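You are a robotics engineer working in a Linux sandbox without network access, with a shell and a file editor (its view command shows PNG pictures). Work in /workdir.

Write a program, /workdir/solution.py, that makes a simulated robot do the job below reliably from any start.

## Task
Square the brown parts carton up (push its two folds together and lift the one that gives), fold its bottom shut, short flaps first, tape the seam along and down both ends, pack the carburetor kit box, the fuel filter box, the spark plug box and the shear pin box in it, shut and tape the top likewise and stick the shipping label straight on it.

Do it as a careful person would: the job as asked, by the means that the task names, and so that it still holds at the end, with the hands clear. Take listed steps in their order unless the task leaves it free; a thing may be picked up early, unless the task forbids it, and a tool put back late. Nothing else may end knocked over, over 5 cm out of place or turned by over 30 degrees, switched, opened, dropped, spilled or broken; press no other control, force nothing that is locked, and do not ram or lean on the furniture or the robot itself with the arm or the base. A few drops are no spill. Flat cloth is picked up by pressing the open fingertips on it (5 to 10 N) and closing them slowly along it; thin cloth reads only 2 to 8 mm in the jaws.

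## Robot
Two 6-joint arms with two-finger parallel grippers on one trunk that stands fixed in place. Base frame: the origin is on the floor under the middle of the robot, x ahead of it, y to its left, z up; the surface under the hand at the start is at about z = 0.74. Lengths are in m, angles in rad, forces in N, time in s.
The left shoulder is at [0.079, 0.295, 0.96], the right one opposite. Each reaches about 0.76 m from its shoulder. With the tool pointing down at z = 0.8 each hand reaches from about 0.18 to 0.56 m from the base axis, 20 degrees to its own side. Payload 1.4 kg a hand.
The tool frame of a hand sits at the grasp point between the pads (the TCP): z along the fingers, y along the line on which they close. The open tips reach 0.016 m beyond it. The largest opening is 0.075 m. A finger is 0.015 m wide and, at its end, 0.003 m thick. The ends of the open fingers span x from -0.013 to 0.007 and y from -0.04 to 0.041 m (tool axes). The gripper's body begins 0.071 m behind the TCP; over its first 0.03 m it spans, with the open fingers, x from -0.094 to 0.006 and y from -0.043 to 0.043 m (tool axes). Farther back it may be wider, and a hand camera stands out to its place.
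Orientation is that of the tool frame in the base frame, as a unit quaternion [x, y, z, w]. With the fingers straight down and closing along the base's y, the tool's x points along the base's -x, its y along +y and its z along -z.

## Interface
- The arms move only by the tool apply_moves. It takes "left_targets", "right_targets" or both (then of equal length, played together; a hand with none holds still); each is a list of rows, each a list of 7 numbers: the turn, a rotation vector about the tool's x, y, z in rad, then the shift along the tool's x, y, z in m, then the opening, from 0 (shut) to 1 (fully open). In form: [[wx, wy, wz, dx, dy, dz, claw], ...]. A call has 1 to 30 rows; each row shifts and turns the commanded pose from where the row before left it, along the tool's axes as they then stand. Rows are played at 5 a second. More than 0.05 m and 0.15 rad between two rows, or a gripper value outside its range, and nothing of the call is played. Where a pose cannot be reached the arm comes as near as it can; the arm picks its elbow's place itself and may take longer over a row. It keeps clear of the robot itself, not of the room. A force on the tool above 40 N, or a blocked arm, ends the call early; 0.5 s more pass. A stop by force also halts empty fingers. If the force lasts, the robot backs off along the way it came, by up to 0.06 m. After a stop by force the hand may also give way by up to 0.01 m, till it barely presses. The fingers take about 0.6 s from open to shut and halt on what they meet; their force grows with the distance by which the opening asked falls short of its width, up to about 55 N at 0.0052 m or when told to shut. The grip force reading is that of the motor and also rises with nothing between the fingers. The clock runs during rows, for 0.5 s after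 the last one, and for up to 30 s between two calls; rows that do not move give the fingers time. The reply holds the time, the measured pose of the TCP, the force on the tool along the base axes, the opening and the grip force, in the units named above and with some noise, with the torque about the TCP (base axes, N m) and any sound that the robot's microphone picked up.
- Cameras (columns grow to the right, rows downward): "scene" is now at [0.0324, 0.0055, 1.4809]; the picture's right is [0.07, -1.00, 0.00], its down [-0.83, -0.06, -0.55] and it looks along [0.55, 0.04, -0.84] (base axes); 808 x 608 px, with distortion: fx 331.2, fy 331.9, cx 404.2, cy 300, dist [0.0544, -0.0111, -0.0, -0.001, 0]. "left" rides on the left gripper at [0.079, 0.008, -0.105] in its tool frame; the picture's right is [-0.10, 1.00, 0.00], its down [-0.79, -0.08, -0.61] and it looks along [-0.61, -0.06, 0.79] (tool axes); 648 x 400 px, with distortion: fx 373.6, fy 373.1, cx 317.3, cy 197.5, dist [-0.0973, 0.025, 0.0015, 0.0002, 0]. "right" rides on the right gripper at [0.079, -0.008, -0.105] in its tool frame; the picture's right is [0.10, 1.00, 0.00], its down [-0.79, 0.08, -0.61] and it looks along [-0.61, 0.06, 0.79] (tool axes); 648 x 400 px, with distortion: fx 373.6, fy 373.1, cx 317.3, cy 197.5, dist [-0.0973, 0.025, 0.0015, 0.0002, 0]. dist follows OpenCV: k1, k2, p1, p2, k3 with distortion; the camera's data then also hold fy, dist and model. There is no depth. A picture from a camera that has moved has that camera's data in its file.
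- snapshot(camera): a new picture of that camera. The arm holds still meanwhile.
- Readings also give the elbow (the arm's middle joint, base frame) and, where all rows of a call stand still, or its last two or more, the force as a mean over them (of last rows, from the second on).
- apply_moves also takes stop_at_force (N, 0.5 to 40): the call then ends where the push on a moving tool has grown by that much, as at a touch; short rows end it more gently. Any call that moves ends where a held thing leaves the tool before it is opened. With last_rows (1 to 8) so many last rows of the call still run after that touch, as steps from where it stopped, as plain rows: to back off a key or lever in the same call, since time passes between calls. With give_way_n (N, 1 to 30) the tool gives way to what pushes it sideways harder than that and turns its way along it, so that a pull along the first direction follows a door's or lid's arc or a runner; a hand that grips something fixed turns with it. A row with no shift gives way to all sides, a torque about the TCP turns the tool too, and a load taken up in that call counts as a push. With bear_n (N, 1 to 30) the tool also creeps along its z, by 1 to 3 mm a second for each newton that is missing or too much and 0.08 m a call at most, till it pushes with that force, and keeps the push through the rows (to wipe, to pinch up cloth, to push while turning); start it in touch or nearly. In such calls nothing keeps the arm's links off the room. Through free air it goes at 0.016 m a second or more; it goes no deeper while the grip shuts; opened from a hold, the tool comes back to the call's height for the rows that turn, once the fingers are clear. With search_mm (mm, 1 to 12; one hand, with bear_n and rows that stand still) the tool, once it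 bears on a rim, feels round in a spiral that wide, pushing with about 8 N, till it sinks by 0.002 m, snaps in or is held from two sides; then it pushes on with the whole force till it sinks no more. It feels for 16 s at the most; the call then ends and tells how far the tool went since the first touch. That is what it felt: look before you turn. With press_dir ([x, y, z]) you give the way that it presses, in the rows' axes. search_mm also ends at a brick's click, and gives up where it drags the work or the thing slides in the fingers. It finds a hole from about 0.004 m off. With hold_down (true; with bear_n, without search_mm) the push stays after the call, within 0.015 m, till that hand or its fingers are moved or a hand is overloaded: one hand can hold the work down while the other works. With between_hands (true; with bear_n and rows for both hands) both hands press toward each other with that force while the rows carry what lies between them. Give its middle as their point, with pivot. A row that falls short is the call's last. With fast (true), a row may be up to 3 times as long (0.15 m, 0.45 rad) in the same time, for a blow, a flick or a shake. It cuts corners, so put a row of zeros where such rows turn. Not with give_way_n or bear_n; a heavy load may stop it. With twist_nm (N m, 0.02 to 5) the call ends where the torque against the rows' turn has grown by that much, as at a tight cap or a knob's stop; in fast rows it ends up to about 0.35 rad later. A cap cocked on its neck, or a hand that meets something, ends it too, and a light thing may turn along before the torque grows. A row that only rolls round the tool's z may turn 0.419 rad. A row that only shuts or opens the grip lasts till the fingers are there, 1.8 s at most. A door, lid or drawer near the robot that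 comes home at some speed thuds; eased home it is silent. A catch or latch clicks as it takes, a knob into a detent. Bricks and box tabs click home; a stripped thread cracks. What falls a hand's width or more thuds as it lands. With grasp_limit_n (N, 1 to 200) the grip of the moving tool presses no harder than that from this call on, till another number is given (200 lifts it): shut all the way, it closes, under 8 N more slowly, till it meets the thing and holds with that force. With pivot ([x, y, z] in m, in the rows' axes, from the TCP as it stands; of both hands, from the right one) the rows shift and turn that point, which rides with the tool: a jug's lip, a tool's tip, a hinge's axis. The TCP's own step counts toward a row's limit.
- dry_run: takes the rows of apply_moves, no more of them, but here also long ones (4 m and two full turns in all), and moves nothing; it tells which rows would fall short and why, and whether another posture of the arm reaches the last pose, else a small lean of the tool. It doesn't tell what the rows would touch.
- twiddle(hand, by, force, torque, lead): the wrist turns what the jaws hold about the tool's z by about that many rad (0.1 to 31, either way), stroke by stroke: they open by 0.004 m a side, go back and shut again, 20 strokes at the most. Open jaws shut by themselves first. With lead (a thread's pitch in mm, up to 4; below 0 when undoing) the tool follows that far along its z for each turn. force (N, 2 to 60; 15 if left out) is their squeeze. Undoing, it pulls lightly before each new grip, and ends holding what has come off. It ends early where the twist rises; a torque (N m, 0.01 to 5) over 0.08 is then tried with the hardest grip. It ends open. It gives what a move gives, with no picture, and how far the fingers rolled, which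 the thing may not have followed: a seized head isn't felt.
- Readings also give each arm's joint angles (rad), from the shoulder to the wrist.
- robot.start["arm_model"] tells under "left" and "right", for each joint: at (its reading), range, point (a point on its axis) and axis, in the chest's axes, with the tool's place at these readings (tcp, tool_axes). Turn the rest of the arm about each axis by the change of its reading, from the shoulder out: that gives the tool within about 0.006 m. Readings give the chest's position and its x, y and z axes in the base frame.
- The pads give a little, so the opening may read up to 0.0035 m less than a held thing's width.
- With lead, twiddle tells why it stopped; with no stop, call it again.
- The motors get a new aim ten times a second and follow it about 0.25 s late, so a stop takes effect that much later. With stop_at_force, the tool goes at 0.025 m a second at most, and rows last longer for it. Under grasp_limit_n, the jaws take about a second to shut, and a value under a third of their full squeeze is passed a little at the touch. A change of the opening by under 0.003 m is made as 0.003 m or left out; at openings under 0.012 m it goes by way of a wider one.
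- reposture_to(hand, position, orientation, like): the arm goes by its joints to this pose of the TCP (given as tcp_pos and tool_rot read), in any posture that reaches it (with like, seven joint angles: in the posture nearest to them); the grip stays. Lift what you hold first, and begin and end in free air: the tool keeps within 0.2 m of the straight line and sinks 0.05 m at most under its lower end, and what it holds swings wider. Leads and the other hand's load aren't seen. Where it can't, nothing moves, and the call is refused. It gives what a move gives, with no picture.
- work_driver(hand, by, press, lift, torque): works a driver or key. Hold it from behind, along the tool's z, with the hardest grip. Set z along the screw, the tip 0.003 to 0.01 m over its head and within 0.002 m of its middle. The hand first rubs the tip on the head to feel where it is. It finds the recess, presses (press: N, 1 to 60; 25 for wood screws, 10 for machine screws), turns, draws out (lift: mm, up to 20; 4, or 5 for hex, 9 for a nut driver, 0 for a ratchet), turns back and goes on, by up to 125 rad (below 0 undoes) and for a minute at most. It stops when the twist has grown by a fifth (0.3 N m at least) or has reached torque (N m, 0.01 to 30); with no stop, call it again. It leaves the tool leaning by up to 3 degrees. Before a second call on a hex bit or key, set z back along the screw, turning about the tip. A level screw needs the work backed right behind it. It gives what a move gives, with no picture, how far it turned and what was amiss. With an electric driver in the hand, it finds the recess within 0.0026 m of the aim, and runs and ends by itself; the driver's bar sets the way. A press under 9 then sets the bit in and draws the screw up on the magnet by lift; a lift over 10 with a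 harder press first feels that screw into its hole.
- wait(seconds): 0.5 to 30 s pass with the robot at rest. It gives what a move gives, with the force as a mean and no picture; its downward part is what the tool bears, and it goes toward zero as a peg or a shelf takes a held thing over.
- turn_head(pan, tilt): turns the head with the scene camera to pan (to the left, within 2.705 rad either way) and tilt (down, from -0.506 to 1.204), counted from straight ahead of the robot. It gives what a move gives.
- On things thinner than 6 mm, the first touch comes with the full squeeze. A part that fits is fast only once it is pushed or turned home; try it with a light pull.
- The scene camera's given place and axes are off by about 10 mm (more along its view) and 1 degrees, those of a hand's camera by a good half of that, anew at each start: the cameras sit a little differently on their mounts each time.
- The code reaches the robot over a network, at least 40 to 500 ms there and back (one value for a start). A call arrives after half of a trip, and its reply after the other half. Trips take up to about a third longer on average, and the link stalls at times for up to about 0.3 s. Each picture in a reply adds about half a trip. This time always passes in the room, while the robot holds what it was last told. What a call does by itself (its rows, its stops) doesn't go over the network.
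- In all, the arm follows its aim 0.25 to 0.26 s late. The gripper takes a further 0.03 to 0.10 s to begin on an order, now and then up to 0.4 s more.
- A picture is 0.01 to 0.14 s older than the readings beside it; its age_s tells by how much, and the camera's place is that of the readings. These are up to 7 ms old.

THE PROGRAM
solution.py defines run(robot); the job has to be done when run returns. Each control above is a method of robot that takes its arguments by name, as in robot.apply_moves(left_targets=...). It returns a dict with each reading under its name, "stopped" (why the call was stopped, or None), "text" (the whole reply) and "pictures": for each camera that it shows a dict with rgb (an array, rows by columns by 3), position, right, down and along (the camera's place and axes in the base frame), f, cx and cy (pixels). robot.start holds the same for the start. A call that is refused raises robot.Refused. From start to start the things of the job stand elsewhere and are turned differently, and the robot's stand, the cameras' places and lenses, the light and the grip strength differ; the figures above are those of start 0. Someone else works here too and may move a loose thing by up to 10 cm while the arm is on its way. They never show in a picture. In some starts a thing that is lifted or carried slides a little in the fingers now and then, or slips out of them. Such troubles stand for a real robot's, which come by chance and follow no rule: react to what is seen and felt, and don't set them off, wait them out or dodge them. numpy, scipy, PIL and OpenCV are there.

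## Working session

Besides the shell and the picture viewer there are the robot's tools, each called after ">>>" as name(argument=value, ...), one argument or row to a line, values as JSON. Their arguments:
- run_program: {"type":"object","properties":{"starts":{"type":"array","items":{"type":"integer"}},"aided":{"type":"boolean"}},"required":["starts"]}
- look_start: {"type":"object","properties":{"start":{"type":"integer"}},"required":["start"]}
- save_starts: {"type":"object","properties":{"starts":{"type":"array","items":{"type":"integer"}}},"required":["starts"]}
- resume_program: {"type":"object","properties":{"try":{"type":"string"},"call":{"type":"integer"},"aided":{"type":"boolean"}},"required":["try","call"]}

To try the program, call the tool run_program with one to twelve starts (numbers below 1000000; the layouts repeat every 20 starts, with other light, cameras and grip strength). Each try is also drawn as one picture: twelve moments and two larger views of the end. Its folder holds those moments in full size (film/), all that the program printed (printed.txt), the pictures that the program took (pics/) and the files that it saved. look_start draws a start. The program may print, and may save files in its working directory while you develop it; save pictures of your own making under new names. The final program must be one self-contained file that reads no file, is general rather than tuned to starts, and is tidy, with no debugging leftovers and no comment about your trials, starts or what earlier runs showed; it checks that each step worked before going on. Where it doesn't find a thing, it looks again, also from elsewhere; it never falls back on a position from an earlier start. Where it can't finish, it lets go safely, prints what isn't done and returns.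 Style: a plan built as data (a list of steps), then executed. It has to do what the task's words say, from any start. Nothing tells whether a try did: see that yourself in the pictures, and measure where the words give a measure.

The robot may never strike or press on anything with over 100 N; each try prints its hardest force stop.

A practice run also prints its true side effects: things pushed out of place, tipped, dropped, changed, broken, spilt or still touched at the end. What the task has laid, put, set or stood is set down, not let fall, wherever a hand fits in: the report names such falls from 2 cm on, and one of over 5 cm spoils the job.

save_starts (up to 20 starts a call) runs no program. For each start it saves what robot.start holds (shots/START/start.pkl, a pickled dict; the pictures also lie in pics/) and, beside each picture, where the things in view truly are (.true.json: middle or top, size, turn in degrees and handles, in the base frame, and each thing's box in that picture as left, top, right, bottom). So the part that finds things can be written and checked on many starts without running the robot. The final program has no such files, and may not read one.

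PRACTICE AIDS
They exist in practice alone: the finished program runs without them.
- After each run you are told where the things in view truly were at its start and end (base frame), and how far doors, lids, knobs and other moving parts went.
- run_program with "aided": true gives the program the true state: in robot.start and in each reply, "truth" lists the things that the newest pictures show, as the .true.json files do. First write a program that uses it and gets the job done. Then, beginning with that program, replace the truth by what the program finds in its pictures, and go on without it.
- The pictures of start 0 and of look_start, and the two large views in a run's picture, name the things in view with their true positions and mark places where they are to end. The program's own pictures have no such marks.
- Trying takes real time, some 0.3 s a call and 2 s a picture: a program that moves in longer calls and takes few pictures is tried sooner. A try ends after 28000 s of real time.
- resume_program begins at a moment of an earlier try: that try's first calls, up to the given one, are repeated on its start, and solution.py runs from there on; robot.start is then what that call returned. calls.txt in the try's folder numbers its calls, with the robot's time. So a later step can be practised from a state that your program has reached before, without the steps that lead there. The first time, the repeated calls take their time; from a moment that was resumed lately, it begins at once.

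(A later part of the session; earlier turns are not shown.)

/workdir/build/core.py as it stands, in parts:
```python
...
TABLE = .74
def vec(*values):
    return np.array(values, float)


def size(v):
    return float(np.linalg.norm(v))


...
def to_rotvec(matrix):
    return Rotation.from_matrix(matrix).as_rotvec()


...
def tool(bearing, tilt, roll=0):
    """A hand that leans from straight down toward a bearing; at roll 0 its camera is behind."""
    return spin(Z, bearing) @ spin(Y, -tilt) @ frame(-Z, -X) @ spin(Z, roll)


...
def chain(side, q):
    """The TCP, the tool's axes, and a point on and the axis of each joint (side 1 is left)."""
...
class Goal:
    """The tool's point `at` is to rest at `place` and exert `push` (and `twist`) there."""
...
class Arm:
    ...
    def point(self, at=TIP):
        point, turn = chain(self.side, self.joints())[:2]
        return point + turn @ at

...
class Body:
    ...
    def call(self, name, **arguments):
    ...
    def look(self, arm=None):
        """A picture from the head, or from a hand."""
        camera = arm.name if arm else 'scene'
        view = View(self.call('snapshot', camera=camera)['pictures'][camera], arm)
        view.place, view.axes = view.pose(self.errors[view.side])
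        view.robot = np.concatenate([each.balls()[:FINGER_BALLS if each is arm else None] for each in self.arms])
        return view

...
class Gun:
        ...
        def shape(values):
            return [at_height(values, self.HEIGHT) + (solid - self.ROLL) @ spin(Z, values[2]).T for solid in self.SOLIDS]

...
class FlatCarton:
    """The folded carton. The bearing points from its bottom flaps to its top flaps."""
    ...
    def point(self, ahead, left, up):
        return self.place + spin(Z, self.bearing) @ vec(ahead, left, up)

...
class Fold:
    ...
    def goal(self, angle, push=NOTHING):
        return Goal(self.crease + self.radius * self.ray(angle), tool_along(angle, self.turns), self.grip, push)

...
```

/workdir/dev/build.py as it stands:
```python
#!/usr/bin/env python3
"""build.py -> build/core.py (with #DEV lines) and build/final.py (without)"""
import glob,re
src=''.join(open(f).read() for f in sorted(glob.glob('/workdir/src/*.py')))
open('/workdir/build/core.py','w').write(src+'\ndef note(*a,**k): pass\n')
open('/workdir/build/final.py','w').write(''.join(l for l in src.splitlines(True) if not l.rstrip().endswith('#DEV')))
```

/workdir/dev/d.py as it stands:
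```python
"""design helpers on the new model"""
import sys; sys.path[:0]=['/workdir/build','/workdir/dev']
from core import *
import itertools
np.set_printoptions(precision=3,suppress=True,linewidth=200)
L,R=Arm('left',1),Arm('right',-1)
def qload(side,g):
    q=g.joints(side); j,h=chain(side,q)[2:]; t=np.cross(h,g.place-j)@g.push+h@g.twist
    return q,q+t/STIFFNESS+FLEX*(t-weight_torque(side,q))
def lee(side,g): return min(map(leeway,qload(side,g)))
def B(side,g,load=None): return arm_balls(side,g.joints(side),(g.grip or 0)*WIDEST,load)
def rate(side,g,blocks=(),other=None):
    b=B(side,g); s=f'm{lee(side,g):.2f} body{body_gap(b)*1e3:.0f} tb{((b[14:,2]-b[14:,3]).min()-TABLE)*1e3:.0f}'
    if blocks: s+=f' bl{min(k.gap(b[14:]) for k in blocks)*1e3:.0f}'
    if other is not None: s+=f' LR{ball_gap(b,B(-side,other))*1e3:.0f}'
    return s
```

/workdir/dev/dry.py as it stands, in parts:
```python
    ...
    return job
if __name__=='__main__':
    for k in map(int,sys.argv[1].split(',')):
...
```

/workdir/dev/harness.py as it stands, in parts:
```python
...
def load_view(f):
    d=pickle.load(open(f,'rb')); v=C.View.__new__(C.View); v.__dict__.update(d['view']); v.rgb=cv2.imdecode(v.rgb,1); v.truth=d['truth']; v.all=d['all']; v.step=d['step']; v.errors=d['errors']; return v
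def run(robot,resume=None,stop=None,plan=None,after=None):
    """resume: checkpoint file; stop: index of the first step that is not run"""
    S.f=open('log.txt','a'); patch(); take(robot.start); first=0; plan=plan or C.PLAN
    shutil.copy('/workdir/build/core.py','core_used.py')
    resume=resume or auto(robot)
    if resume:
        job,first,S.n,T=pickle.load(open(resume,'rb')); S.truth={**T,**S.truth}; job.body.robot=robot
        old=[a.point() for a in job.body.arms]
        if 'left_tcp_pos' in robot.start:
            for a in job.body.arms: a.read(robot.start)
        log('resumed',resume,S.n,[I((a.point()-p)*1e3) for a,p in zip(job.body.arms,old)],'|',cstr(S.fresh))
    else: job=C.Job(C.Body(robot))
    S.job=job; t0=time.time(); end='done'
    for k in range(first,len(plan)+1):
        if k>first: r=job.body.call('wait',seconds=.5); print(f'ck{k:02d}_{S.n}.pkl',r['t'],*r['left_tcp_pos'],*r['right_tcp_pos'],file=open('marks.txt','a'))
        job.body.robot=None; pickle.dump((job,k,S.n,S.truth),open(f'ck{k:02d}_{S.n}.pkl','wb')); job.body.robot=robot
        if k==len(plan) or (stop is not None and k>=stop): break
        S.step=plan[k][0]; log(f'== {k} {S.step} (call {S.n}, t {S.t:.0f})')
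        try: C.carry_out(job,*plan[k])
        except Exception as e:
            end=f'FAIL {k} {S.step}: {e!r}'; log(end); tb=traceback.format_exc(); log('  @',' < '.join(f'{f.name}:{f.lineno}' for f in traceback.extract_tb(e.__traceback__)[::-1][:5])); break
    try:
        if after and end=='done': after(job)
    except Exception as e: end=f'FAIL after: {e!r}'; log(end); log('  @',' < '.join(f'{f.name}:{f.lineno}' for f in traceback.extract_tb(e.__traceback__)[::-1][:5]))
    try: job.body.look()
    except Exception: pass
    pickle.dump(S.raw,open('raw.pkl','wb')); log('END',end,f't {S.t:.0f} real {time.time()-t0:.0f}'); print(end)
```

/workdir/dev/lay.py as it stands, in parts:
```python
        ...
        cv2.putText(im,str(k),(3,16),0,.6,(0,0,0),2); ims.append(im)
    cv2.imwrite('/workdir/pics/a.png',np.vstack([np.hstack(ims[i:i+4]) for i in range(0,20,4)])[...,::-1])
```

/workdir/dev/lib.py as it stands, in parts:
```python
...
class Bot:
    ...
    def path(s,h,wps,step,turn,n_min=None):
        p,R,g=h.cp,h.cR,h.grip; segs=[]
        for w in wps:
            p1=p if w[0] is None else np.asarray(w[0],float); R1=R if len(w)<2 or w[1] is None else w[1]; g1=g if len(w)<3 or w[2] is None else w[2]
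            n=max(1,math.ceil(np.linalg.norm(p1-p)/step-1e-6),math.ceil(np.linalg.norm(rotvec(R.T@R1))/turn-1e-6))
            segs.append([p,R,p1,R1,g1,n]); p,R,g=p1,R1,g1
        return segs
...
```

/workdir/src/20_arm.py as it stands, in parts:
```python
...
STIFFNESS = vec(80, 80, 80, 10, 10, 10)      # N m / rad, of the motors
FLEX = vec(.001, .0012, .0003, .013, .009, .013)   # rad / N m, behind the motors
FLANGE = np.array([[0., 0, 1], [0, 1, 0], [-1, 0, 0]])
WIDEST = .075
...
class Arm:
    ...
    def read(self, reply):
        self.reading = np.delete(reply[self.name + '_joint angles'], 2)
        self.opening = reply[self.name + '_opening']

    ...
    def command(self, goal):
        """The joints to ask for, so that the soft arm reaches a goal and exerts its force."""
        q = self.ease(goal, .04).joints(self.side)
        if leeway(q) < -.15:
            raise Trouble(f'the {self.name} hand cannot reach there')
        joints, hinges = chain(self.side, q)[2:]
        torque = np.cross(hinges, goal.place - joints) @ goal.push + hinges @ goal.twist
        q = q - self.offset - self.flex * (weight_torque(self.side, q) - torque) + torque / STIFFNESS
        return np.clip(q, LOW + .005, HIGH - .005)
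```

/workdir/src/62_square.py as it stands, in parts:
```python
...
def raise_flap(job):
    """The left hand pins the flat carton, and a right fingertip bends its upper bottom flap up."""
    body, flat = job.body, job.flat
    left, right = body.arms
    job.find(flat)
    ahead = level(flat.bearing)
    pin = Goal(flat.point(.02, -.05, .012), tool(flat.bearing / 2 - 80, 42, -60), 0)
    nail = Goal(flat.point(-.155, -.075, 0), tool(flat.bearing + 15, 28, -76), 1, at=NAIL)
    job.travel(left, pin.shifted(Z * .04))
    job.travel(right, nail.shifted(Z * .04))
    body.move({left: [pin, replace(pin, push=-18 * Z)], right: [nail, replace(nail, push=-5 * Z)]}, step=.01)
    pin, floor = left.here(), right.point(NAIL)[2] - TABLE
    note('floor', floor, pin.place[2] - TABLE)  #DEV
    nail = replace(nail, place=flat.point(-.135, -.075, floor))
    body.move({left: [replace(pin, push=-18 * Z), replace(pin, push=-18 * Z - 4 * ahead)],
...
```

>>> run_program(
  starts=[8,0,1,4],
  aided=true,
)

```text
start 8: the program ran to its end; ended at 117 s after 68 calls; force stops 0; side effects: parcel back is still touched; picture: runs/063_start8/film.png
truly, at the start (base frame, m): brown parts carton middle [0.43, 0.015, 0.742], turned -90.0 degrees; carburetor kit box middle [0.516, 0.378, 0.757], turned -5.0 degrees; brown parts carton inside top [0.383, 0.015, 0.818], turned -90.0 degrees; fuel filter box middle [0.53, 0.284, 0.761], turned -42.0 degrees; spark plug box middle [0.313, 0.286, 0.753], turned 172.0 degrees; shear pin box middle [0.327, 0.404, 0.755], turned -26.0 degrees; shipping label middle [0.6, -0.305, 0.815], turned -90.0 degrees; brown parts carton back bottom flap middle [0.339, -0.135, 0.751], turned to 0.0 degrees (shut 90.0, open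 0.0); brown parts carton front bottom flap middle [0.339, 0.015, 0.742], turned to 0.0 degrees (shut 90.0, open 0.0); brown parts carton left bottom flap middle [0.343, 0.045, 0.748], turned to 0.0 degrees (shut 90.0, open 0.0); brown parts carton back wall middle [0.43, -0.135, 0.751], turned to 178.0 degrees (shut 90.0, open 0.0); brown parts carton left wall middle [0.43, 0.045, 0.748], turned to 2.0 degrees (shut 90.0, open 0.0); brown parts carton left top flap middle [0.517, 0.045, 0.748], turned to 0.0 degrees (shut 90.0, open 0.0); brown parts carton back top flap middle [0.521, -0.135, 0.751], turned to 0.0 degrees (shut 90.0, open 0.0); brown parts carton front top flap middle [0.521, 0.015, 0.742], turned to 0.0 degrees (shut 90.0, open 0.0)
truly, at the end (base frame, m): carburetor kit box middle [0.516, 0.378, 0.757], turned -5.0 degrees; brown parts carton inside top [0.383, 0.015, 0.819], turned -90.0 degrees; fuel filter box middle [0.53, 0.284, 0.761], turned -42.0 degrees; spark plug box middle [0.313, 0.286, 0.753], turned 172.0 degrees; shear pin box middle [0.327, 0.404, 0.755], turned -26.0 degrees; shipping label middle [0.6, -0.305, 0.815], turned -90.0 degrees; brown parts carton back bottom flap middle [0.338, -0.135, 0.751], turned to 0.0 degrees (shut 90.0, open 0.0); brown parts carton back wall middle [0.43, -0.135, 0.751], turned to 178.0 degrees (shut 90.0, open 0.0); brown parts carton back top flap middle [0.521, -0.135, 0.751], turned to 0.0 degrees (shut 90.0, open 0.0); brown parts carton front top flap middle [0.521, 0.015, 0.742], turned to 0.0 degrees (shut 90.0, open 0.0); brown parts carton left wall middle [0.43, 0.045, 0.749], turned to 2.0 degrees (shut 90.0, open 0.0); brown parts carton front bottom flap middle [0.339,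 0.015, 0.742], turned to 0.0 degrees (shut 90.0, open 0.0); brown parts carton left top flap middle [0.517, 0.045, 0.749], turned to 0.0 degrees (shut 90.0, open 0.0); brown parts carton left bottom flap middle [0.343, 0.045, 0.749], turned to 0.0 degrees (shut 90.0, open 0.0); label feeder middle [0.626, -0.305, 0.777], turned -90.0 degrees; red tape gun middle [0.439, -0.441, 0.769], turned 2.0 degrees
truly, parts that move: brown parts carton back bottom flap turns from 90 (shut) to 0 (open) degrees: 0 at the start, 0 to 0 on the way, 0 at the end; brown parts carton front bottom flap turns from 90 (shut) to 0 (open) degrees: 0 at the start, 0 to 0 on the way, 0 at the end; brown parts carton left bottom flap turns from 90 (shut) to 0 (open) degrees: 0 at the start, 0 to 0 on the way, 0 at the end; brown parts carton back wall turns from 90 (shut) to 0 (open) degrees: 178 at the start, 178 to 178 on the way, 178 at the end; brown parts carton left wall turns from 90 (shut) to 0 (open) degrees: 2 at the start, 2 to 2 on the way, 2 at the end; brown parts carton left top flap turns from 90 (shut) to 0 (open) degrees: 0 at the start, 0 to 0 on the way, 0 at the end; brown parts carton back top flap turns from 90 (shut) to 0 (open) degrees: 0 at the start, 0 to 0 on the way, 0 at the end; brown parts carton front top flap turns from 90 (shut) to 0 (open) degrees: 0 at the start, 0 to 0 on the way, 0 at the end
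FAIL 1 raise: Trouble('a move ended early (stopped in row 13 (left hand): the arm was blocked (hand on something outside); the commanded pose is now the measured one)')

start 0: the program ran to its end; ended at 126 s after 67 calls; force stops 0; side effects: parcel back is still touched; picture: runs/063_start0/film.png
truly, at the start (base frame, m): brown parts carton middle [0.413, 0.027, 0.742], turned -75.0 degrees; carburetor kit box middle [0.301, 0.264, 0.757], turned 61.0 degrees; brown parts carton inside top [0.368, 0.015, 0.818], turned -75.0 degrees; fuel filter box middle [0.413, 0.206, 0.761], turned 171.0 degrees; spark plug box middle [0.573, 0.145, 0.753], turned 87.0 degrees; shear pin box middle [0.355, 0.4, 0.755], turned 145.0 degrees; shipping label middle [0.621, -0.263, 0.815], turned -75.0 degrees; brown parts carton back bottom flap middle [0.364, -0.142, 0.751], turned to 0.0 degrees (shut 90.0, open 0.0); brown parts carton front bottom flap middle [0.325, 0.003, 0.742], turned to 0.0 degrees (shut 90.0, open 0.0); brown parts carton left bottom flap middle [0.321, 0.033, 0.748], turned to 0.0 degrees (shut 90.0, open 0.0); brown parts carton back wall middle [0.452, -0.118, 0.751], turned to 178.0 degrees (shut 90.0, open 0.0); brown parts carton left wall middle [0.406, 0.056, 0.748], turned to 2.0 degrees (shut 90.0, open 0.0); brown parts carton back top flap middle [0.541, -0.094, 0.751], turned to 0.0 degrees (shut 90.0, open 0.0); brown parts carton left top flap middle [0.49, 0.079, 0.748], turned to 0.0 degrees (shut 90.0, open 0.0); brown parts carton front top flap middle [0.502, 0.05, 0.742], turned to 0.0 degrees (shut 90.0, open 0.0); red tape gun middle [0.379, -0.373, 0.769], turned -5.0 degrees
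truly, at the end (base frame, m): carburetor kit box middle [0.301, 0.264, 0.757], turned 61.0 degrees; brown parts carton inside top [0.368, 0.014, 0.819], turned -75.0 degrees; fuel filter box middle [0.413, 0.206, 0.761], turned 171.0 degrees; spark plug box middle [0.573, 0.145, 0.753], turned 87.0 degrees; shear pin box middle [0.355, 0.4, 0.755], turned 145.0 degrees; shipping label middle [0.621, -0.263, 0.815], turned -75.0 degrees; brown parts carton back wall middle [0.452, -0.118, 0.751], turned to 178.0 degrees (shut 90.0, open 0.0); brown parts carton back bottom flap middle [0.364, -0.142, 0.751], turned to 0.0 degrees (shut 90.0, open 0.0); brown parts carton back top flap middle [0.54, -0.095, 0.751], turned to 0.0 degrees (shut 90.0, open 0.0); brown parts carton front top flap middle [0.502, 0.05, 0.742], turned to -0.0 degrees (shut 90.0, open 0.0); brown parts carton left wall middle [0.406, 0.056, 0.748], turned to 2.0 degrees (shut 90.0, open 0.0); brown parts carton front bottom flap middle [0.325, 0.003, 0.742], turned to -0.0 degrees (shut 90.0, open 0.0); brown parts carton left top flap middle [0.49, 0.078, 0.748], turned to 0.0 degrees (shut 90.0, open 0.0); brown parts carton left bottom flap middle [0.321, 0.033, 0.748], turned to 0.0 degrees (shut 90.0, open 0.0); red tape gun middle [0.379, -0.373, 0.769], turned -5.0 degrees; label feeder middle [0.646, -0.257, 0.777], turned -75.0 degrees
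truly, parts that move: brown parts carton back bottom flap turns from 90 (shut) to 0 (open) degrees: 0 at the start, 0 to 0 on the way, 0 at the end; brown parts carton front bottom flap turns from 90 (shut) to 0 (open) degrees: 0 at the start, 0 to 0 on the way, -0 at the end; brown parts carton left bottom flap turns from 90 (shut) to 0 (open) degrees: 0 at the start, 0 to 0 on the way, 0 at the end; brown parts carton back wall turns from 90 (shut) to 0 (open) degrees: 178 at the start, 178 to 178 on the way, 178 at the end; brown parts carton left wall turns from 90 (shut) to 0 (open) degrees: 2 at the start, 2 to 2 on the way, 2 at the end; brown parts carton back top flap turns from 90 (shut) to 0 (open) degrees: 0 at the start, 0 to 0 on the way, 0 at the end; brown parts carton left top flap turns from 90 (shut) to 0 (open) degrees: 0 at the start, 0 to 0 on the way, 0 at the end; brown parts carton front top flap turns from 90 (shut) to 0 (open) degrees: 0 at the start, 0 to 0 on the way, -0 at the end
FAIL 1 raise: Trouble('a move ended early (stopped in row 20 (left hand): the arm was blocked (hand on something outside); the commanded pose is now the measured one)')

start 1: the program ran to its end; ended at 129 s after 67 calls; force stops 0; side effects: parcel back is still touched; picture: runs/063_start1/film.png
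truly, at the start (base frame, m): brown parts carton middle [0.48, 0.015, 0.742], turned -90.0 degrees; carburetor kit box middle [0.596, 0.358, 0.757], turned -162.0 degrees; brown parts carton inside top [0.433, 0.015, 0.818], turned -90.0 degrees; fuel filter box middle [0.438, 0.406, 0.761], turned -26.0 degrees; spark plug box middle [0.59, 0.214, 0.753], turned -137.0 degrees; shear pin box middle [0.374, 0.302, 0.755], turned -178.0 degrees; shipping label middle [0.65, -0.305, 0.815], turned -90.0 degrees; brown parts carton back bottom flap middle [0.389, -0.135, 0.751], turned to 0.0 degrees (shut 90.0, open 0.0); brown parts carton front bottom flap middle [0.389, 0.015, 0.742], turned to 0.0 degrees (shut 90.0, open 0.0); brown parts carton left bottom flap middle [0.393, 0.045, 0.748], turned to 0.0 degrees (shut 90.0, open 0.0); brown parts carton back wall middle [0.48, -0.135, 0.751], turned to 178.0 degrees (shut 90.0, open 0.0); brown parts carton left wall middle [0.48, 0.045, 0.748], turned to 2.0 degrees (shut 90.0, open 0.0); brown parts carton back top flap middle [0.571, -0.135, 0.751], turned to 0.0 degrees (shut 90.0, open 0.0); brown parts carton front top flap middle [0.571, 0.015, 0.742], turned to 0.0 degrees (shut 90.0, open 0.0); brown parts carton left top flap middle [0.567, 0.045, 0.748], turned to 0.0 degrees (shut 90.0, open 0.0); red tape gun middle [0.489, -0.441, 0.769], turned 2.0 degrees
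truly, at the end (base frame, m): carburetor kit box middle [0.596, 0.358, 0.757], turned -162.0 degrees; brown parts carton inside top [0.433, 0.015, 0.818], turned -90.0 degrees; fuel filter box middle [0.438, 0.406, 0.761], turned -26.0 degrees; shipping label middle [0.65, -0.305, 0.815], turned -90.0 degrees; brown parts carton back bottom flap middle [0.389, -0.135, 0.751], turned to 0.0 degrees (shut 90.0, open 0.0); brown parts carton back wall middle [0.48, -0.135, 0.751], turned to 178.0 degrees (shut 90.0, open 0.0); brown parts carton back top flap middle [0.571, -0.135, 0.751], turned to 0.0 degrees (shut 90.0, open 0.0); brown parts carton front top flap middle [0.572, 0.015, 0.742], turned to 0.0 degrees (shut 90.0, open 0.0); brown parts carton left wall middle [0.48, 0.045, 0.748], turned to 2.0 degrees (shut 90.0, open 0.0); brown parts carton left top flap middle [0.568, 0.045, 0.748], turned to 0.0 degrees (shut 90.0, open 0.0); brown parts carton front bottom flap middle [0.389, 0.015, 0.742], turned to -0.0 degrees (shut 90.0, open 0.0); brown parts carton left bottom flap middle [0.393, 0.045, 0.748], turned to 0.0 degrees (shut 90.0, open 0.0); label feeder middle [0.676, -0.305, 0.777], turned -90.0 degrees; red tape gun middle [0.489, -0.441, 0.769], turned 2.0 degrees; carton leaflet middle [0.829, 0.03, 0.873], turned -90.0 degrees
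truly, parts that move: brown parts carton back bottom flap turns from 90 (shut) to 0 (open) degrees: 0 at the start, 0 to 0 on the way, 0 at the end; brown parts carton front bottom flap turns from 90 (shut) to 0 (open) degrees: 0 at the start, 0 to 0 on the way, -0 at the end; brown parts carton left bottom flap turns from 90 (shut) to 0 (open) degrees: 0 at the start, 0 to 0 on the way, 0 at the end; brown parts carton back wall turns from 90 (shut) to 0 (open) degrees: 178 at the start, 178 to 178 on the way, 178 at the end; brown parts carton left wall turns from 90 (shut) to 0 (open) degrees: 2 at the start, 2 to 2 on the way, 2 at the end; brown parts carton back top flap turns from 90 (shut) to 0 (open) degrees: 0 at the start, 0 to 0 on the way, 0 at the end; brown parts carton front top flap turns from 90 (shut) to 0 (open) degrees: 0 at the start, 0 to 0 on the way, 0 at the end; brown parts carton left top flap turns from 90 (shut) to 0 (open) degrees: 0 at the start, 0 to 0 on the way, 0 at the end
FAIL 1 raise: Trouble('a move ended early (stopped in row 20 (left hand): the arm was blocked (hand on something outside); the commanded pose is now the measured one)')

start 4: the program ran to its end; ended at 117 s after 68 calls; force stops 0; side effects: parcel back is still touched; picture: runs/063_start4/film.png
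truly, at the start (base frame, m): brown parts carton middle [0.486, 0.032, 0.742], turned -103.0 degrees; carburetor kit box middle [0.486, 0.302, 0.757], turned 117.0 degrees; brown parts carton inside top [0.44, 0.043, 0.818], turned -103.0 degrees; fuel filter box middle [0.503, 0.441, 0.761], turned -79.0 degrees; spark plug box middle [0.37, 0.311, 0.753], turned -159.0 degrees; shear pin box middle [0.416, 0.464, 0.755], turned 71.0 degrees; brown parts carton back bottom flap middle [0.363, -0.092, 0.751], turned to 0.0 degrees (shut 90.0, open 0.0); brown parts carton front bottom flap middle [0.397, 0.053, 0.742], turned to 0.0 degrees (shut 90.0, open 0.0); brown parts carton left bottom flap middle [0.408, 0.082, 0.748], turned to 0.0 degrees (shut 90.0, open 0.0); brown parts carton back wall middle [0.452, -0.113, 0.751], turned to 178.0 degrees (shut 90.0, open 0.0); brown parts carton left wall middle [0.493, 0.062, 0.748], turned to 2.0 degrees (shut 90.0, open 0.0); brown parts carton back top flap middle [0.54, -0.134, 0.751], turned to 0.0 degrees (shut 90.0, open 0.0); brown parts carton front top flap middle [0.575, 0.012, 0.742], turned to 0.0 degrees (shut 90.0, open 0.0); brown parts carton left top flap middle [0.578, 0.042, 0.748], turned to 0.0 degrees (shut 90.0, open 0.0); red tape gun middle [0.424, -0.353, 0.769], turned 1.0 degrees
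truly, at the end (base frame, m): brown parts carton inside top [0.44, 0.043, 0.818], turned -103.0 degrees; fuel filter box middle [0.503, 0.441, 0.761], turned -79.0 degrees; shear pin box middle [0.416, 0.464, 0.755], turned 71.0 degrees; shipping label middle [0.674, -0.242, 0.815], turned -92.0 degrees; brown parts carton back bottom flap middle [0.363, -0.092, 0.751], turned to -0.1 degrees (shut 90.0, open 0.0); brown parts carton back wall middle [0.451, -0.113, 0.751], turned to 178.0 degrees (shut 90.0, open 0.0); brown parts carton back top flap middle [0.54, -0.134, 0.751], turned to 0.0 degrees (shut 90.0, open 0.0); brown parts carton front top flap middle [0.575, 0.012, 0.742], turned to 0.0 degrees (shut 90.0, open 0.0); brown parts carton left wall middle [0.493, 0.062, 0.748], turned to 2.0 degrees (shut 90.0, open 0.0); brown parts carton front bottom flap middle [0.397, 0.054, 0.742], turned to 0.0 degrees (shut 90.0, open 0.0); brown parts carton left top flap middle [0.578, 0.042, 0.748], turned to 0.0 degrees (shut 90.0, open 0.0); brown parts carton left bottom flap middle [0.408, 0.082, 0.748], turned to 0.0 degrees (shut 90.0, open 0.0); red tape gun middle [0.424, -0.353, 0.769], turned 1.0 degrees; label feeder middle [0.7, -0.243, 0.777], turned -92.0 degrees; carton leaflet middle [0.782, 0.154, 0.873], turned -92.0 degrees
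truly, parts that move: brown parts carton back bottom flap turns from 90 (shut) to 0 (open) degrees: 0 at the start, -0.1 to 0 on the way, -0.1 at the end; brown parts carton front bottom flap turns from 90 (shut) to 0 (open) degrees: 0 at the start, 0 to 0 on the way, 0 at the end; brown parts carton left bottom flap turns from 90 (shut) to 0 (open) degrees: 0 at the start, 0 to 0 on the way, 0 at the end; brown parts carton back wall turns from 90 (shut) to 0 (open) degrees: 178 at the start, 178 to 178 on the way, 178 at the end; brown parts carton left wall turns from 90 (shut) to 0 (open) degrees: 2 at the start, 2 to 2 on the way, 2 at the end; brown parts carton back top flap turns from 90 (shut) to 0 (open) degrees: 0 at the start, 0 to 0 on the way, 0 at the end; brown parts carton front top flap turns from 90 (shut) to 0 (open) degrees: 0 at the start, 0 to 0 on the way, 0 at the end; brown parts carton left top flap turns from 90 (shut) to 0 (open) degrees: 0 at the start, 0 to 0 on the way, 0 at the end
FAIL 1 raise: Trouble('a move ended early (stopped in row 10 (left hand): the arm was blocked (hand on something outside); the commanded pose is now the measured one)')
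```

```bash
cd /workdir; dev/lg 063 1 1 230; python3 - <<'E'
import sys; sys.path.insert(0,'/workdir/dev')
from d import *
flat=FlatCarton(vec(.43,-.06,TABLE),0)
for name,t in (('old',tool(-100,42,-97)),('new',tool(-80,42,-60)),('a',tool(-80,42,-90)),('b',tool(-80,42,0)),('c',tool(-80,30,0)),('d',tool(-70,35,-30)),('e',tool(-80,42,60))):
    g=Goal(flat.point(.02,-.05,.012),t,0,push=-18*Z); q,ql=qload(1,g); p,T=chain(1,ql)[:2]; p0,T0=chain(1,q)[:2]
    print(name,(p-p0)*1e3,np.degrees(size(to_rotvec(T0.T@T))),ql-q)
E
```

```text
### 063_start0
== 1 raise (call 62, t 110)
#63 look scene >find flat carton ([427,-51,740] 15.1 95 100)
#64 L 459,-93,795 e0,1,3 o0
#65 R 330,-154,799 e1,2,2 o75
#66 L 459,-98,761 e64,-77,102 o0 R 329,-154,758 e15,9,11 o75 stopped in row 20 (left hand): the arm was blocked (hand on something outside); the comman
FAIL 1 raise: Trouble('a move ended early (stopped in row 20 (left hand): the arm was blocked (hand on something outside); the commanded pose is now the measured one)')
@ play:571 < move:588 < raise_flap:1060 < carry_out:1278 < run:84
#67 look scene
END FAIL 1 raise: Trouble('a move ended early (stopped in row 20 (left hand): the arm was blocked (hand on something outside); the commanded pose is now the measured one)') t 125 real 103
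### 063_start1
== 1 raise (call 62, t 113)
#63 look scene >find flat carton ([477,-61,740] 616m 96 100)
#64 L 501,-107,796 e3,4,3 o0
#65 R 357,-137,797 e2,1,0 o75
#66 L 499,-114,762 e60,-72,114 o0 R 359,-136,759 e17,9,13 o75 stopped in row 20 (left hand): the arm was blocked (hand on something outside); the comman
FAIL 1 raise: Trouble('a move ended early (stopped in row 20 (left hand): the arm was blocked (hand on something outside); the commanded pose is now the measured one)')
@ play:571 < move:588 < raise_flap:1060 < carry_out:1278 < run:84
#67 look scene
END FAIL 1 raise: Trouble('a move ended early (stopped in row 20 (left hand): the arm was blocked (hand on something outside); the commanded pose is now the measured one)') t 129 real 103
### 063_start4
== 1 raise (call 62, t 100)
#63 look scene >find flat carton ([463,-36,740] -12.5 95 100)
#64 L 473,-86,793 e1,3,1 o0
#65 R 329,-80,798 e1,3,1 o75
#66 L 472,-88,752 e47,-61,94 o0 R 326,-84,756 e8,6,9 o75 >floor -1m 12m
#67 L 477,-94,760 e83,-73,104 o0 R 357,-89,759 e-14,2,-7 o75 stopped in row 10 (left hand): the arm was blocked (hand on something outside); the comman
FAIL 1 raise: Trouble('a move ended early (stopped in row 10 (left hand): the arm was blocked (hand on something outside); the commanded pose is now the measured one)')
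@ play:571 < move:588 < raise_flap:1064 < carry_out:1278 < run:84
#68 look scene
END FAIL 1 raise: Trouble('a move ended early (stopped in row 10 (left hand): the arm was blocked (hand on something outside); the commanded pose is now the measured one)') t 117 real 99
### 063_start8
== 1 raise (call 62, t 100)
#63 look scene >find flat carton ([421,-51,740] 959m 95 100)
#64 L 444,-98,794 e2,3,1 o0
#65 R 302,-127,800 e1,2,2 o75
#66 L 442,-102,752 e53,-67,97 o0 R 301,-125,759 e11,9,11 o75 >floor 2m 12m
#67 L 447,-109,763 e88,-74,108 o0 R 295,-130,755 e-46,-8,-21 o75 stopped in row 13 (left hand): the arm was blocked (hand on something outside); the comman
FAIL 1 raise: Trouble('a move ended early (stopped in row 13 (left hand): the arm was blocked (hand on something outside); the commanded pose is now the measured one)')
@ play:571 < move:588 < raise_flap:1064 < carry_out:1278 < run:84
#68 look scene
END FAIL 1 raise: Trouble('a move ended early (stopped in row 13 (left hand): the arm was blocked (hand on something outside); the commanded pose is now the measured one)') t 117 real 99
old [ -28.975   58.389 -100.838] 18.69107903228736 [ 0.     0.117  0.062  0.063  0.244 -0.059]
new [-56.243  73.273 -97.184] 22.022229495199387 [ 0.     0.12   0.07   0.175  0.164 -0.052]
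a [ -55.959   72.977 -102.871] 22.94185633836442 [ 0.     0.119  0.069  0.182  0.194 -0.06 ]
b [-71.681  80.88  -93.824] 24.243588559334846 [0.    0.122 0.074 0.218 0.09  0.   ]
c [-57.424  66.665 -83.37 ] 19.462124953183096 [ 0.     0.121  0.07   0.143  0.056 -0.   ]
d [-62.518  74.869 -89.132] 21.6783445655042 [ 0.     0.121  0.072  0.179  0.091 -0.026]
e [ -90.302   96.375 -106.052] 29.909342903764433 [0.    0.123 0.077 0.297 0.051 0.052]
```

```bash
cd /workdir; python3 - <<'E'
p='src/20_arm.py'; s=open(p).read()
s=s.replace('''        joints, hinges = chain(self.side, q)[2:]
        torque = np.cross(hinges, goal.place - joints) @ goal.push + hinges @ goal.twist
''','''        point, _, joints, hinges = chain(self.side, q)
        torque = np.cross(hinges, goal.place - joints) @ goal.push + hinges @ goal.twist
        torque /= max(1, size(chain(self.side, q + torque / STIFFNESS)[0] - point) / MOST_YIELD)
''').replace('''FLANGE =''','''MOST_YIELD = .105       # a hand that stays much farther behind its command counts as blocked
FLANGE =''')
open(p,'w').write(s)
p='src/62_square.py'; s=open(p).read()
s=s.replace("tool(flat.bearing / 2 - 80, 42, -60)","tool(flat.bearing / 2 - 88, 40, -85)")
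open(p,'w').write(s)
p='dev/harness.py'; s=open(p).read()
s=s.replace('''    try: job.body.look()
''','''    try: job.body.look(); job.body.call('turn_head',pan=2.6,tilt=-.5)
''')
open(p,'w').write(s)
E
python3 dev/build.py; python3 dev/dry.py 8,0,1,4,5,12,18 1 2 | cut -c1-250; cat runs/063_start8/marks.txt
```

```text
8 raise 33s
0 raise 35s
1 raise 35s
4 raise 35s
5 raise 35s
12 raise 34s
18 raise 34s
ck01_62.pkl 100.1 0.2568 0.4977 1.0461 0.2582 -0.4964 1.0467
```

>>> resume_program(
  try="063_start8",
  call=62,
  aided=true,
)

```text
start 8: the program ran to its end; ended at 266 s after 98 calls; force stops 0; side effects: none; picture: runs/064_start8/film.png
truly, at the start (base frame, m): brown parts carton middle [0.43, 0.015, 0.742], turned -90.0 degrees; carburetor kit box middle [0.516, 0.378, 0.757], turned -5.0 degrees; brown parts carton inside top [0.383, 0.015, 0.818], turned -90.0 degrees; fuel filter box middle [0.53, 0.284, 0.761], turned -42.0 degrees; spark plug box middle [0.313, 0.286, 0.753], turned 172.0 degrees; shear pin box middle [0.327, 0.404, 0.755], turned -26.0 degrees; shipping label middle [0.6, -0.305, 0.815], turned -90.0 degrees; brown parts carton back bottom flap middle [0.339, -0.135, 0.751], turned to 0.0 degrees (shut 90.0, open 0.0); brown parts carton front bottom flap middle [0.339, 0.015, 0.742], turned to 0.0 degrees (shut 90.0, open 0.0); brown parts carton left bottom flap middle [0.343, 0.045, 0.748], turned to 0.0 degrees (shut 90.0, open 0.0); brown parts carton back wall middle [0.43, -0.135, 0.751], turned to 178.0 degrees (shut 90.0, open 0.0); brown parts carton left wall middle [0.43, 0.045, 0.748], turned to 2.0 degrees (shut 90.0, open 0.0); brown parts carton left top flap middle [0.517, 0.045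, 0.748], turned to 0.0 degrees (shut 90.0, open 0.0); brown parts carton back top flap middle [0.521, -0.135, 0.751], turned to 0.0 degrees (shut 90.0, open 0.0); brown parts carton front top flap middle [0.521, 0.015, 0.742], turned to 0.0 degrees (shut 90.0, open 0.0)
truly, at the end (base frame, m): brown parts carton middle [0.435, -0.027, 0.869], turned 155.0 degrees; carburetor kit box middle [0.516, 0.378, 0.757], turned -5.0 degrees; fuel filter box middle [0.53, 0.284, 0.761], turned -42.0 degrees; spark plug box middle [0.313, 0.286, 0.753], turned 172.0 degrees; shear pin box middle [0.327, 0.404, 0.755], turned -26.0 degrees; shipping label middle [0.6, -0.305, 0.815], turned -90.0 degrees; red tape gun middle [0.439, -0.441, 0.769], turned 2.0 degrees; brown parts carton back wall middle [0.365, -0.163, 0.869], turned to 92.6 degrees (shut 90.0, open 0.0); brown parts carton back top flap middle [0.365, -0.162, 0.778], turned to 1.8 degrees (shut 90.0, open 0.0); brown parts carton left bottom flap middle [0.463, -0.122, 0.92], turned to 87.3 degrees (shut 90.0, open 0.0)
truly, parts that move: brown parts carton back bottom flap turns from 90 (shut) to 0 (open) degrees: 0 at the start, -69.9 to 90.3 on the way, 45.5 at the end; brown parts carton front bottom flap turns from 90 (shut) to 0 (open) degrees: 0 at the start, -0.3 to 8.2 on the way, 1.3 at the end; brown parts carton left bottom flap turns from 90 (shut) to 0 (open) degrees: 0 at the start, 0 to 143.4 on the way, 87.3 at the end; brown parts carton back wall turns from 90 (shut) to 0 (open) degrees: 178 at the start, 45 to 178 on the way, 92.6 at the end; brown parts carton left wall turns from 90 (shut) to 0 (open) degrees: 2 at the start, 2 to 135 on the way, 87.4 at the end; brown parts carton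 left top flap turns from 90 (shut) to 0 (open) degrees: 0 at the start, -1.1 to 0 on the way, -1.1 at the end; brown parts carton back top flap turns from 90 (shut) to 0 (open) degrees: 0 at the start, -1.6 to 13.2 on the way, 1.8 at the end; brown parts carton front top flap turns from 90 (shut) to 0 (open) degrees: 0 at the start, 0 to 1.6 on the way, 0.5 at the end
done
```

```bash
cd /workdir; dev/lg 064 1 9 200
cat > dev/views.py <<'E'
#!/usr/bin/env python3
"""views.py cols scale crop|- files(v*.pkl)... -> pics/a.png"""
import sys,os; sys.path[:0]=['/workdir/dev']
import harness as H, cv2, numpy as np
def sheet(ims,cols,f='/workdir/pics/a.png'):
    h=max(i.shape[0] for i in ims); w=max(i.shape[1] for i in ims); cols=min(cols,len(ims)); W=np.zeros((h*-(-len(ims)//cols),w*cols,3),np.uint8)
    for k,i in enumerate(ims): W[k//cols*h:k//cols*h+i.shape[0],k%cols*w:k%cols*w+i.shape[1]]=i
    cv2.imwrite(f,W[...,::-1])
def tag(im,t): im=np.ascontiguousarray(im); cv2.rectangle(im,(0,0),(8*len(t),13),(0,0,0),-1); cv2.putText(im,t,(1,10),0,.38,(255,255,0)); return im
if __name__=='__main__':
    cols,sc,crop=int(sys.argv[1]),float(sys.argv[2]),sys.argv[3]; ims=[]
    for f in sys.argv[4:]:
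        v=H.load_view(f); im=v.rgb
        if v.side==0 and crop!='-': x0,y0,x1,y1=map(int,crop.split(',')); im=im[y0:y1,x0:x1]; k=sc
        elif crop!='-': x0,y0,x1,y1=map(int,crop.split(',')); k=sc*(x1-x0)/im.shape[1]
        else: k=sc
        ims.append(tag(cv2.resize(im,None,fx=k,fy=k,interpolation=cv2.INTER_AREA if k<1 else cv2.INTER_CUBIC),f.split('/')[-2].replace('start','s')+' '+os.path.basename(f)[1:-4]))
    sheet(ims,cols)
E
chmod +x dev/views.py; dev/views.py 5 1.1 300,140,580,390 runs/064_start8/v*
```

```text
### 064_start8
== 1 raise (call 62, t 100)
#63 look scene >find flat carton ([421,-51,740] 1.0 96 100)
#64 L 442,-98,794 e0,3,1 o0 | C[430,-60,746]y-90t0 lw2
#65 R 302,-127,799 e2,2,2 o75
#66 L 442,-100,749 e36,-50,84 o0 R 302,-125,759 e12,10,11 o75 | C[430,-60,747]y-90t2 >floor 2m 9m
#67 L 442,-101,750 e53,-47,81 o0 R 323,-128,760 e-22,-7,-15 o75 >edge 9m >flap 361m 75m 7
#68 L 441,-101,749 e49,-49,82 o0 R 325,-132,774 e-37,-18,-36 o75 | C[430,-61,747]y-89t2 bbf-10 >flap 11.7 75m 7
#69 L 443,-102,750 e52,-48,83 o0 R 329,-133,787 e-41,-19,-41 o75 | C[430,-61,748]y-88t2 bbf-17 ftf2 >flap 22.2 75m 7
#70 L 444,-103,751 e55,-47,82 o0 R 333,-137,796 e-45,-21,-46 o75 | C[430,-62,748]y-87t2 bbf-24 >flap 29.6 76m 7
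#71 L 444,-102,750 e57,-47,81 o0 R 341,-138,806 e-44,-22,-44 o75 | bbf-35 ftf0 >flap 39.5 75m 7
#72 L 444,-102,750 e58,-47,80 o0 R 352,-138,816 e-43,-20,-43 o75 | C[430,-62,747]y-87t2 bbf-49 >flap 50.8 74m 7
#73 L 444,-103,750 e59,-46,80 o0 R 377,-135,832 e-32,-17,-32 o75 | C[431,-62,748]y-87t2 bbf-70 >flap 74.3 74m 7
#74 L 440,-96,755 e-2,3,-13 o0 R 306,-130,805 e1,0,-2 o75 | C[429,-60,746]y-88t0 bbf-33
#75 L 445,49,871 e2,-2,-6 o0
#76 R 296,-153,883 e0,1,-4 o75
#77 L 262,502,1028 e2,2,-2 o75
#78 R 260,-499,1027 e0,0,-2 o75 | C[426,15,742]y-88t0 bbf0 lw0
#79 look scene
== 2 pinch (call 80, t 138)
#81 R 299,-116,819 e1,3,2 o64 | C[429,-60,746]y-88t0 bbf-33 lw2
#82 look right
#83 R 336,-119,780 e-2,-1,1 o64
#84 R 338,-118,781 e-1,0,1 o3 | C[431,-57,746]y-86t0 bbf-43
#85 look right
== 3 unfold (call 86, t 146)
#87 R 307,-152,998 e-2,-2,-10 o3 | C[384,-100,926]y-80t25 bbf-25 lw5
#88 L 361,139,1018 e1,2,1 o0
#89 L 359,58,990 e0,1,2 o0
#90 L 367,60,1054 e7,0,3 o0 R 335,-152,1028 e-14,-7,-23 o3 | C[377,-52,988]y-82t55 bbf-14 lw14
#91 look scene | bbf-13
#92 L 376,64,1103 e9,-1,10 o0 R 349,-91,1040 e-5,-3,-18 o3 | C[364,30,992]y-147t91 bbf-30 lw90
#93 look scene
#94 L 399,67,1059 e16,7,19 o0 R 327,-5,1013 e-17,0,-45 o3 | C[332,124,987]y156t131 bbf-39 lw135
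#95 look scene
#96 L 399,60,1045 e19,14,24 o0 | C[334,118,972]y156t131 bbf-36
#97 wait | C[334,118,971]y156t131
#98 look scene
#99 L 381,202,1148 e1,2,-2 o0 | C[390,124,1041]y151t135 bbf-39 lw102
#100 L 263,498,1026 e2,-2,-4 o74 | C[391,124,1042]y151t135
#101 look scene
== 4 stand (call 102, t 174)
#103 R 355,-128,985 e-5,0,-6 o3 | C[408,-48,887]y146t85 bbf-40 lw91
#104 look scene | C[408,-48,886]y146t85
#105 R 360,-123,966 e-1,4,13 o3 | C[419,-39,874]y146t90 bbf-37 btf-2 lw89
#106 R 376,-104,970 e4,6,9 o3 | C[422,-41,872]y146t90 bbf-7 lw87 btf0
#107 look scene
#108 R 375,-102,971 e0,1,0 o3 | C[422,-40,872]y146t90 lw86
#109 R 376,-103,970 e0,0,0 o60 | C[425,-37,869]y146t90 bbf-21
#110 R 368,-131,1028 e2,3,-3 o60
#111 R 261,-500,1027 e1,0,-3 o75 | C[473,23,869]y146t90 lw0
#112 look scene
== 5 short (call 113, t 189)
#114 look scene
#115 L 293,52,1025 e0,0,-2 o74 | C[425,-37,869]y146t90 lw86
#116 R 558,-127,1030 e1,0,2 o0
#117 L 304,43,972 e-1,0,-1 o74 R 546,-118,977 e2,-1,5 o0
#118 look scene
#119 L 336,22,974 e-6,4,-5 o74 R 518,-99,973 e9,-5,-1 o0 | C[442,-45,869]y148t90 lbf4 rbf5 >felt [2.3,-2.4] [56,56] ((4 0) (4 0))
#120 L 346,15,972 e-20,14,-8 o74 R 508,-93,967 e23,-13,-5 o0 | C[438,-44,869]y148t90 lbf13 lw88 rbf18 >felt [15.1,10.0] [56,51] ((4 -100m) (4 -100m))
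#121 L 353,10,967 e-18,12,-3 o74 R 506,-90,967 e29,-15,1 o0 | C[438,-43,869]y148t90 lbf17 rbf27 >felt [25.0,13.9] [54,51] ((4 -200m) (4 400m))
#122 L 363,3,960 e-12,7,-3 o74 R 498,-84,963 e30,-13,-1 o0 | C[438,-42,869]y149t90 lbf29 rbf41 >felt [40.1,26.4] [55,51] ((4 -200m) (5 800m))
#123 L 367,0,951 e-8,3,-1 o74 R 488,-76,958 e29,-10,3 o0 | C[435,-39,869]y149t90 lbf41 lw87 rbf52 >felt [50.0,41.1] [52,54] ((4 -200m) (5 1.2))
#124 L 367,0,950 e-7,3,-1 o74 R 484,-73,954 e28,-7,7 o0 | lbf48 rbf53 >felt [51.0,48.2] [52,54] ((4 100m) (5 1.4))
#125 look scene >felt [51.0,48.2] [52,54] ((5 100m) (5 1.4))
#126 L 373,-4,936 e-6,1,4 o74 R 475,-69,947 e23,-5,14 o0 | C[434,-39,869]y148t90 lbf58 rbf74 >felt [68.9,59.6] [51,57] ((5 400m) (5 1.5))
#127 L 378,-7,918 e4,-6,11 o74 R 469,-66,936 e16,-1,17 o0 | lbf73 rbf97 >felt [89.9,71.5] [54,59] ((5 900m) (5 1.2))
#128 L 382,-5,900 e16,-13,18 o74 R 467,-65,923 e7,4,17 o0 | lbf89 rbf117 >felt [107.9,84.6] [58,59] ((5 1.0) (5 900m))
#129 L 374,1,887 e18,-13,20 o74 R 464,-68,897 e-2,6,7 o0 | lbf117 lw88 rbf134 >felt [123.9,109.0] [54,62] ((5 700m) (5 500m))
#130 L 367,5,878 e24,-19,25 o74 R 475,-78,878 e-12,9,6 o0 | lbf143 rbf147 >felt [136.8,132.1] [54,60] ((5 800m) (5 -300m))
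#132 look scene
#133 L 349,14,1019 e1,-1,-9 o74 R 502,-86,1031 e-1,2,3 o0 | C[434,-39,869]y149t90 lbf85 rbf87
#134 L 262,502,1029 e2,2,-1 o74
#135 R 262,-499,1029 e2,1,-1 o75 | C[476,25,869]y149t90 lbf0 lw0 rbf0
#136 look scene
== 6 long (call 137, t 228)
#138 look scene
#139 L 476,72,1041 e0,2,-1 o0 | C[434,-39,869]y149t90 lbf85 lw88 rbf87
#140 R 345,-149,1042 e1,-1,0 o0
#141 L 473,67,961 e0,2,-8 o0 R 352,-139,972 e1,-1,3 o0
#142 look scene
#143 L 458,43,969 e7,7,-7 o0 R 366,-112,972 e-3,-5,-3 o0 | C[435,-38,869]y149t90 bbf-14 fbf2 >felt [-5.4,-19.8] [47,54] ((4 0) (4 0))
#144 L 449,28,973 e12,10,-7 o0 R 382,-92,987 e-5,-9,-7 o0 | C[428,-48,869]y151t90 bbf17 fbf7 >felt [15.2,6.1] [53,65] ((4 500m) (4 -200m))
#145 L 441,20,966 e13,14,-1 o0 R 391,-78,974 e2,-7,3 o0 | C[420,-56,869]y153t90 bbf40 btf3 fbf8 rbf88 >felt [28.5,24.3] [50,58] ((4 300m) (4 -1.5))
#146 L 440,17,960 e15,16,4 o0 R 394,-71,962 e7,-4,13 o0 | C[418,-60,869]y153t90 bbf53 btf6 lbf86 rbf89 >felt [36.1,37.3] [48,51] ((4 500m) (4 -2.1))
#147 L 438,13,955 e17,16,5 o0 R 395,-68,949 e8,-2,13 o0 | C[418,-63,868]y153t90 bbf68 btf9 lbf87 >felt [44.3,51.4] [46,44] ((4 1.0) (4 -2.0))
#148 L 439,12,950 e19,18,5 o0 R 395,-66,936 e5,-3,12 o0 | C[416,-65,868]y153t90 bbf79 btf10 lbf89 lw87 >felt [49.8,67.5] [43,39] ((4 1.6) (4 -1.2))
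#149 L 437,6,948 e20,18,6 o0 R 396,-63,926 e3,-4,9 o0 | C[414,-68,870]y153t92 bbf90 btf11 lbf90 rbf90 >felt [56.0,83.4] [46,39] ((4 2.4) (4 100m))
#150 L 436,7,941 e20,18,7 o0 R 398,-59,923 e3,-3,11 o0 | C[414,-70,868]y153t91 btf13 fbf7 >felt [63.2,87.8] [43,44] ((4 2.5) (4 1.4))
#151 L 417,-10,927 e3,3,2 o0 R 402,-49,921 e4,3,9 o0 | C[401,-94,869]y155t90 bbf68 lbf88 rbf89 btf0 fbf0 >felt [85.2,90.9] [63,54] ((4 2.5) (4 2.2))
#152 wait | lbf87
#153 look scene | btf2
#154 L 452,33,1032 e0,2,0 o0 R 380,-86,1024 e0,2,-8 o0 | C[400,-95,869]y155t90 bbf46
#155 L 263,500,1028 e3,1,-1 o74
#156 R 261,-498,1026 e1,1,-4 o75 | lw0 rbf0
#157 look scene
#159 look scene
END done t 266 real 196
```

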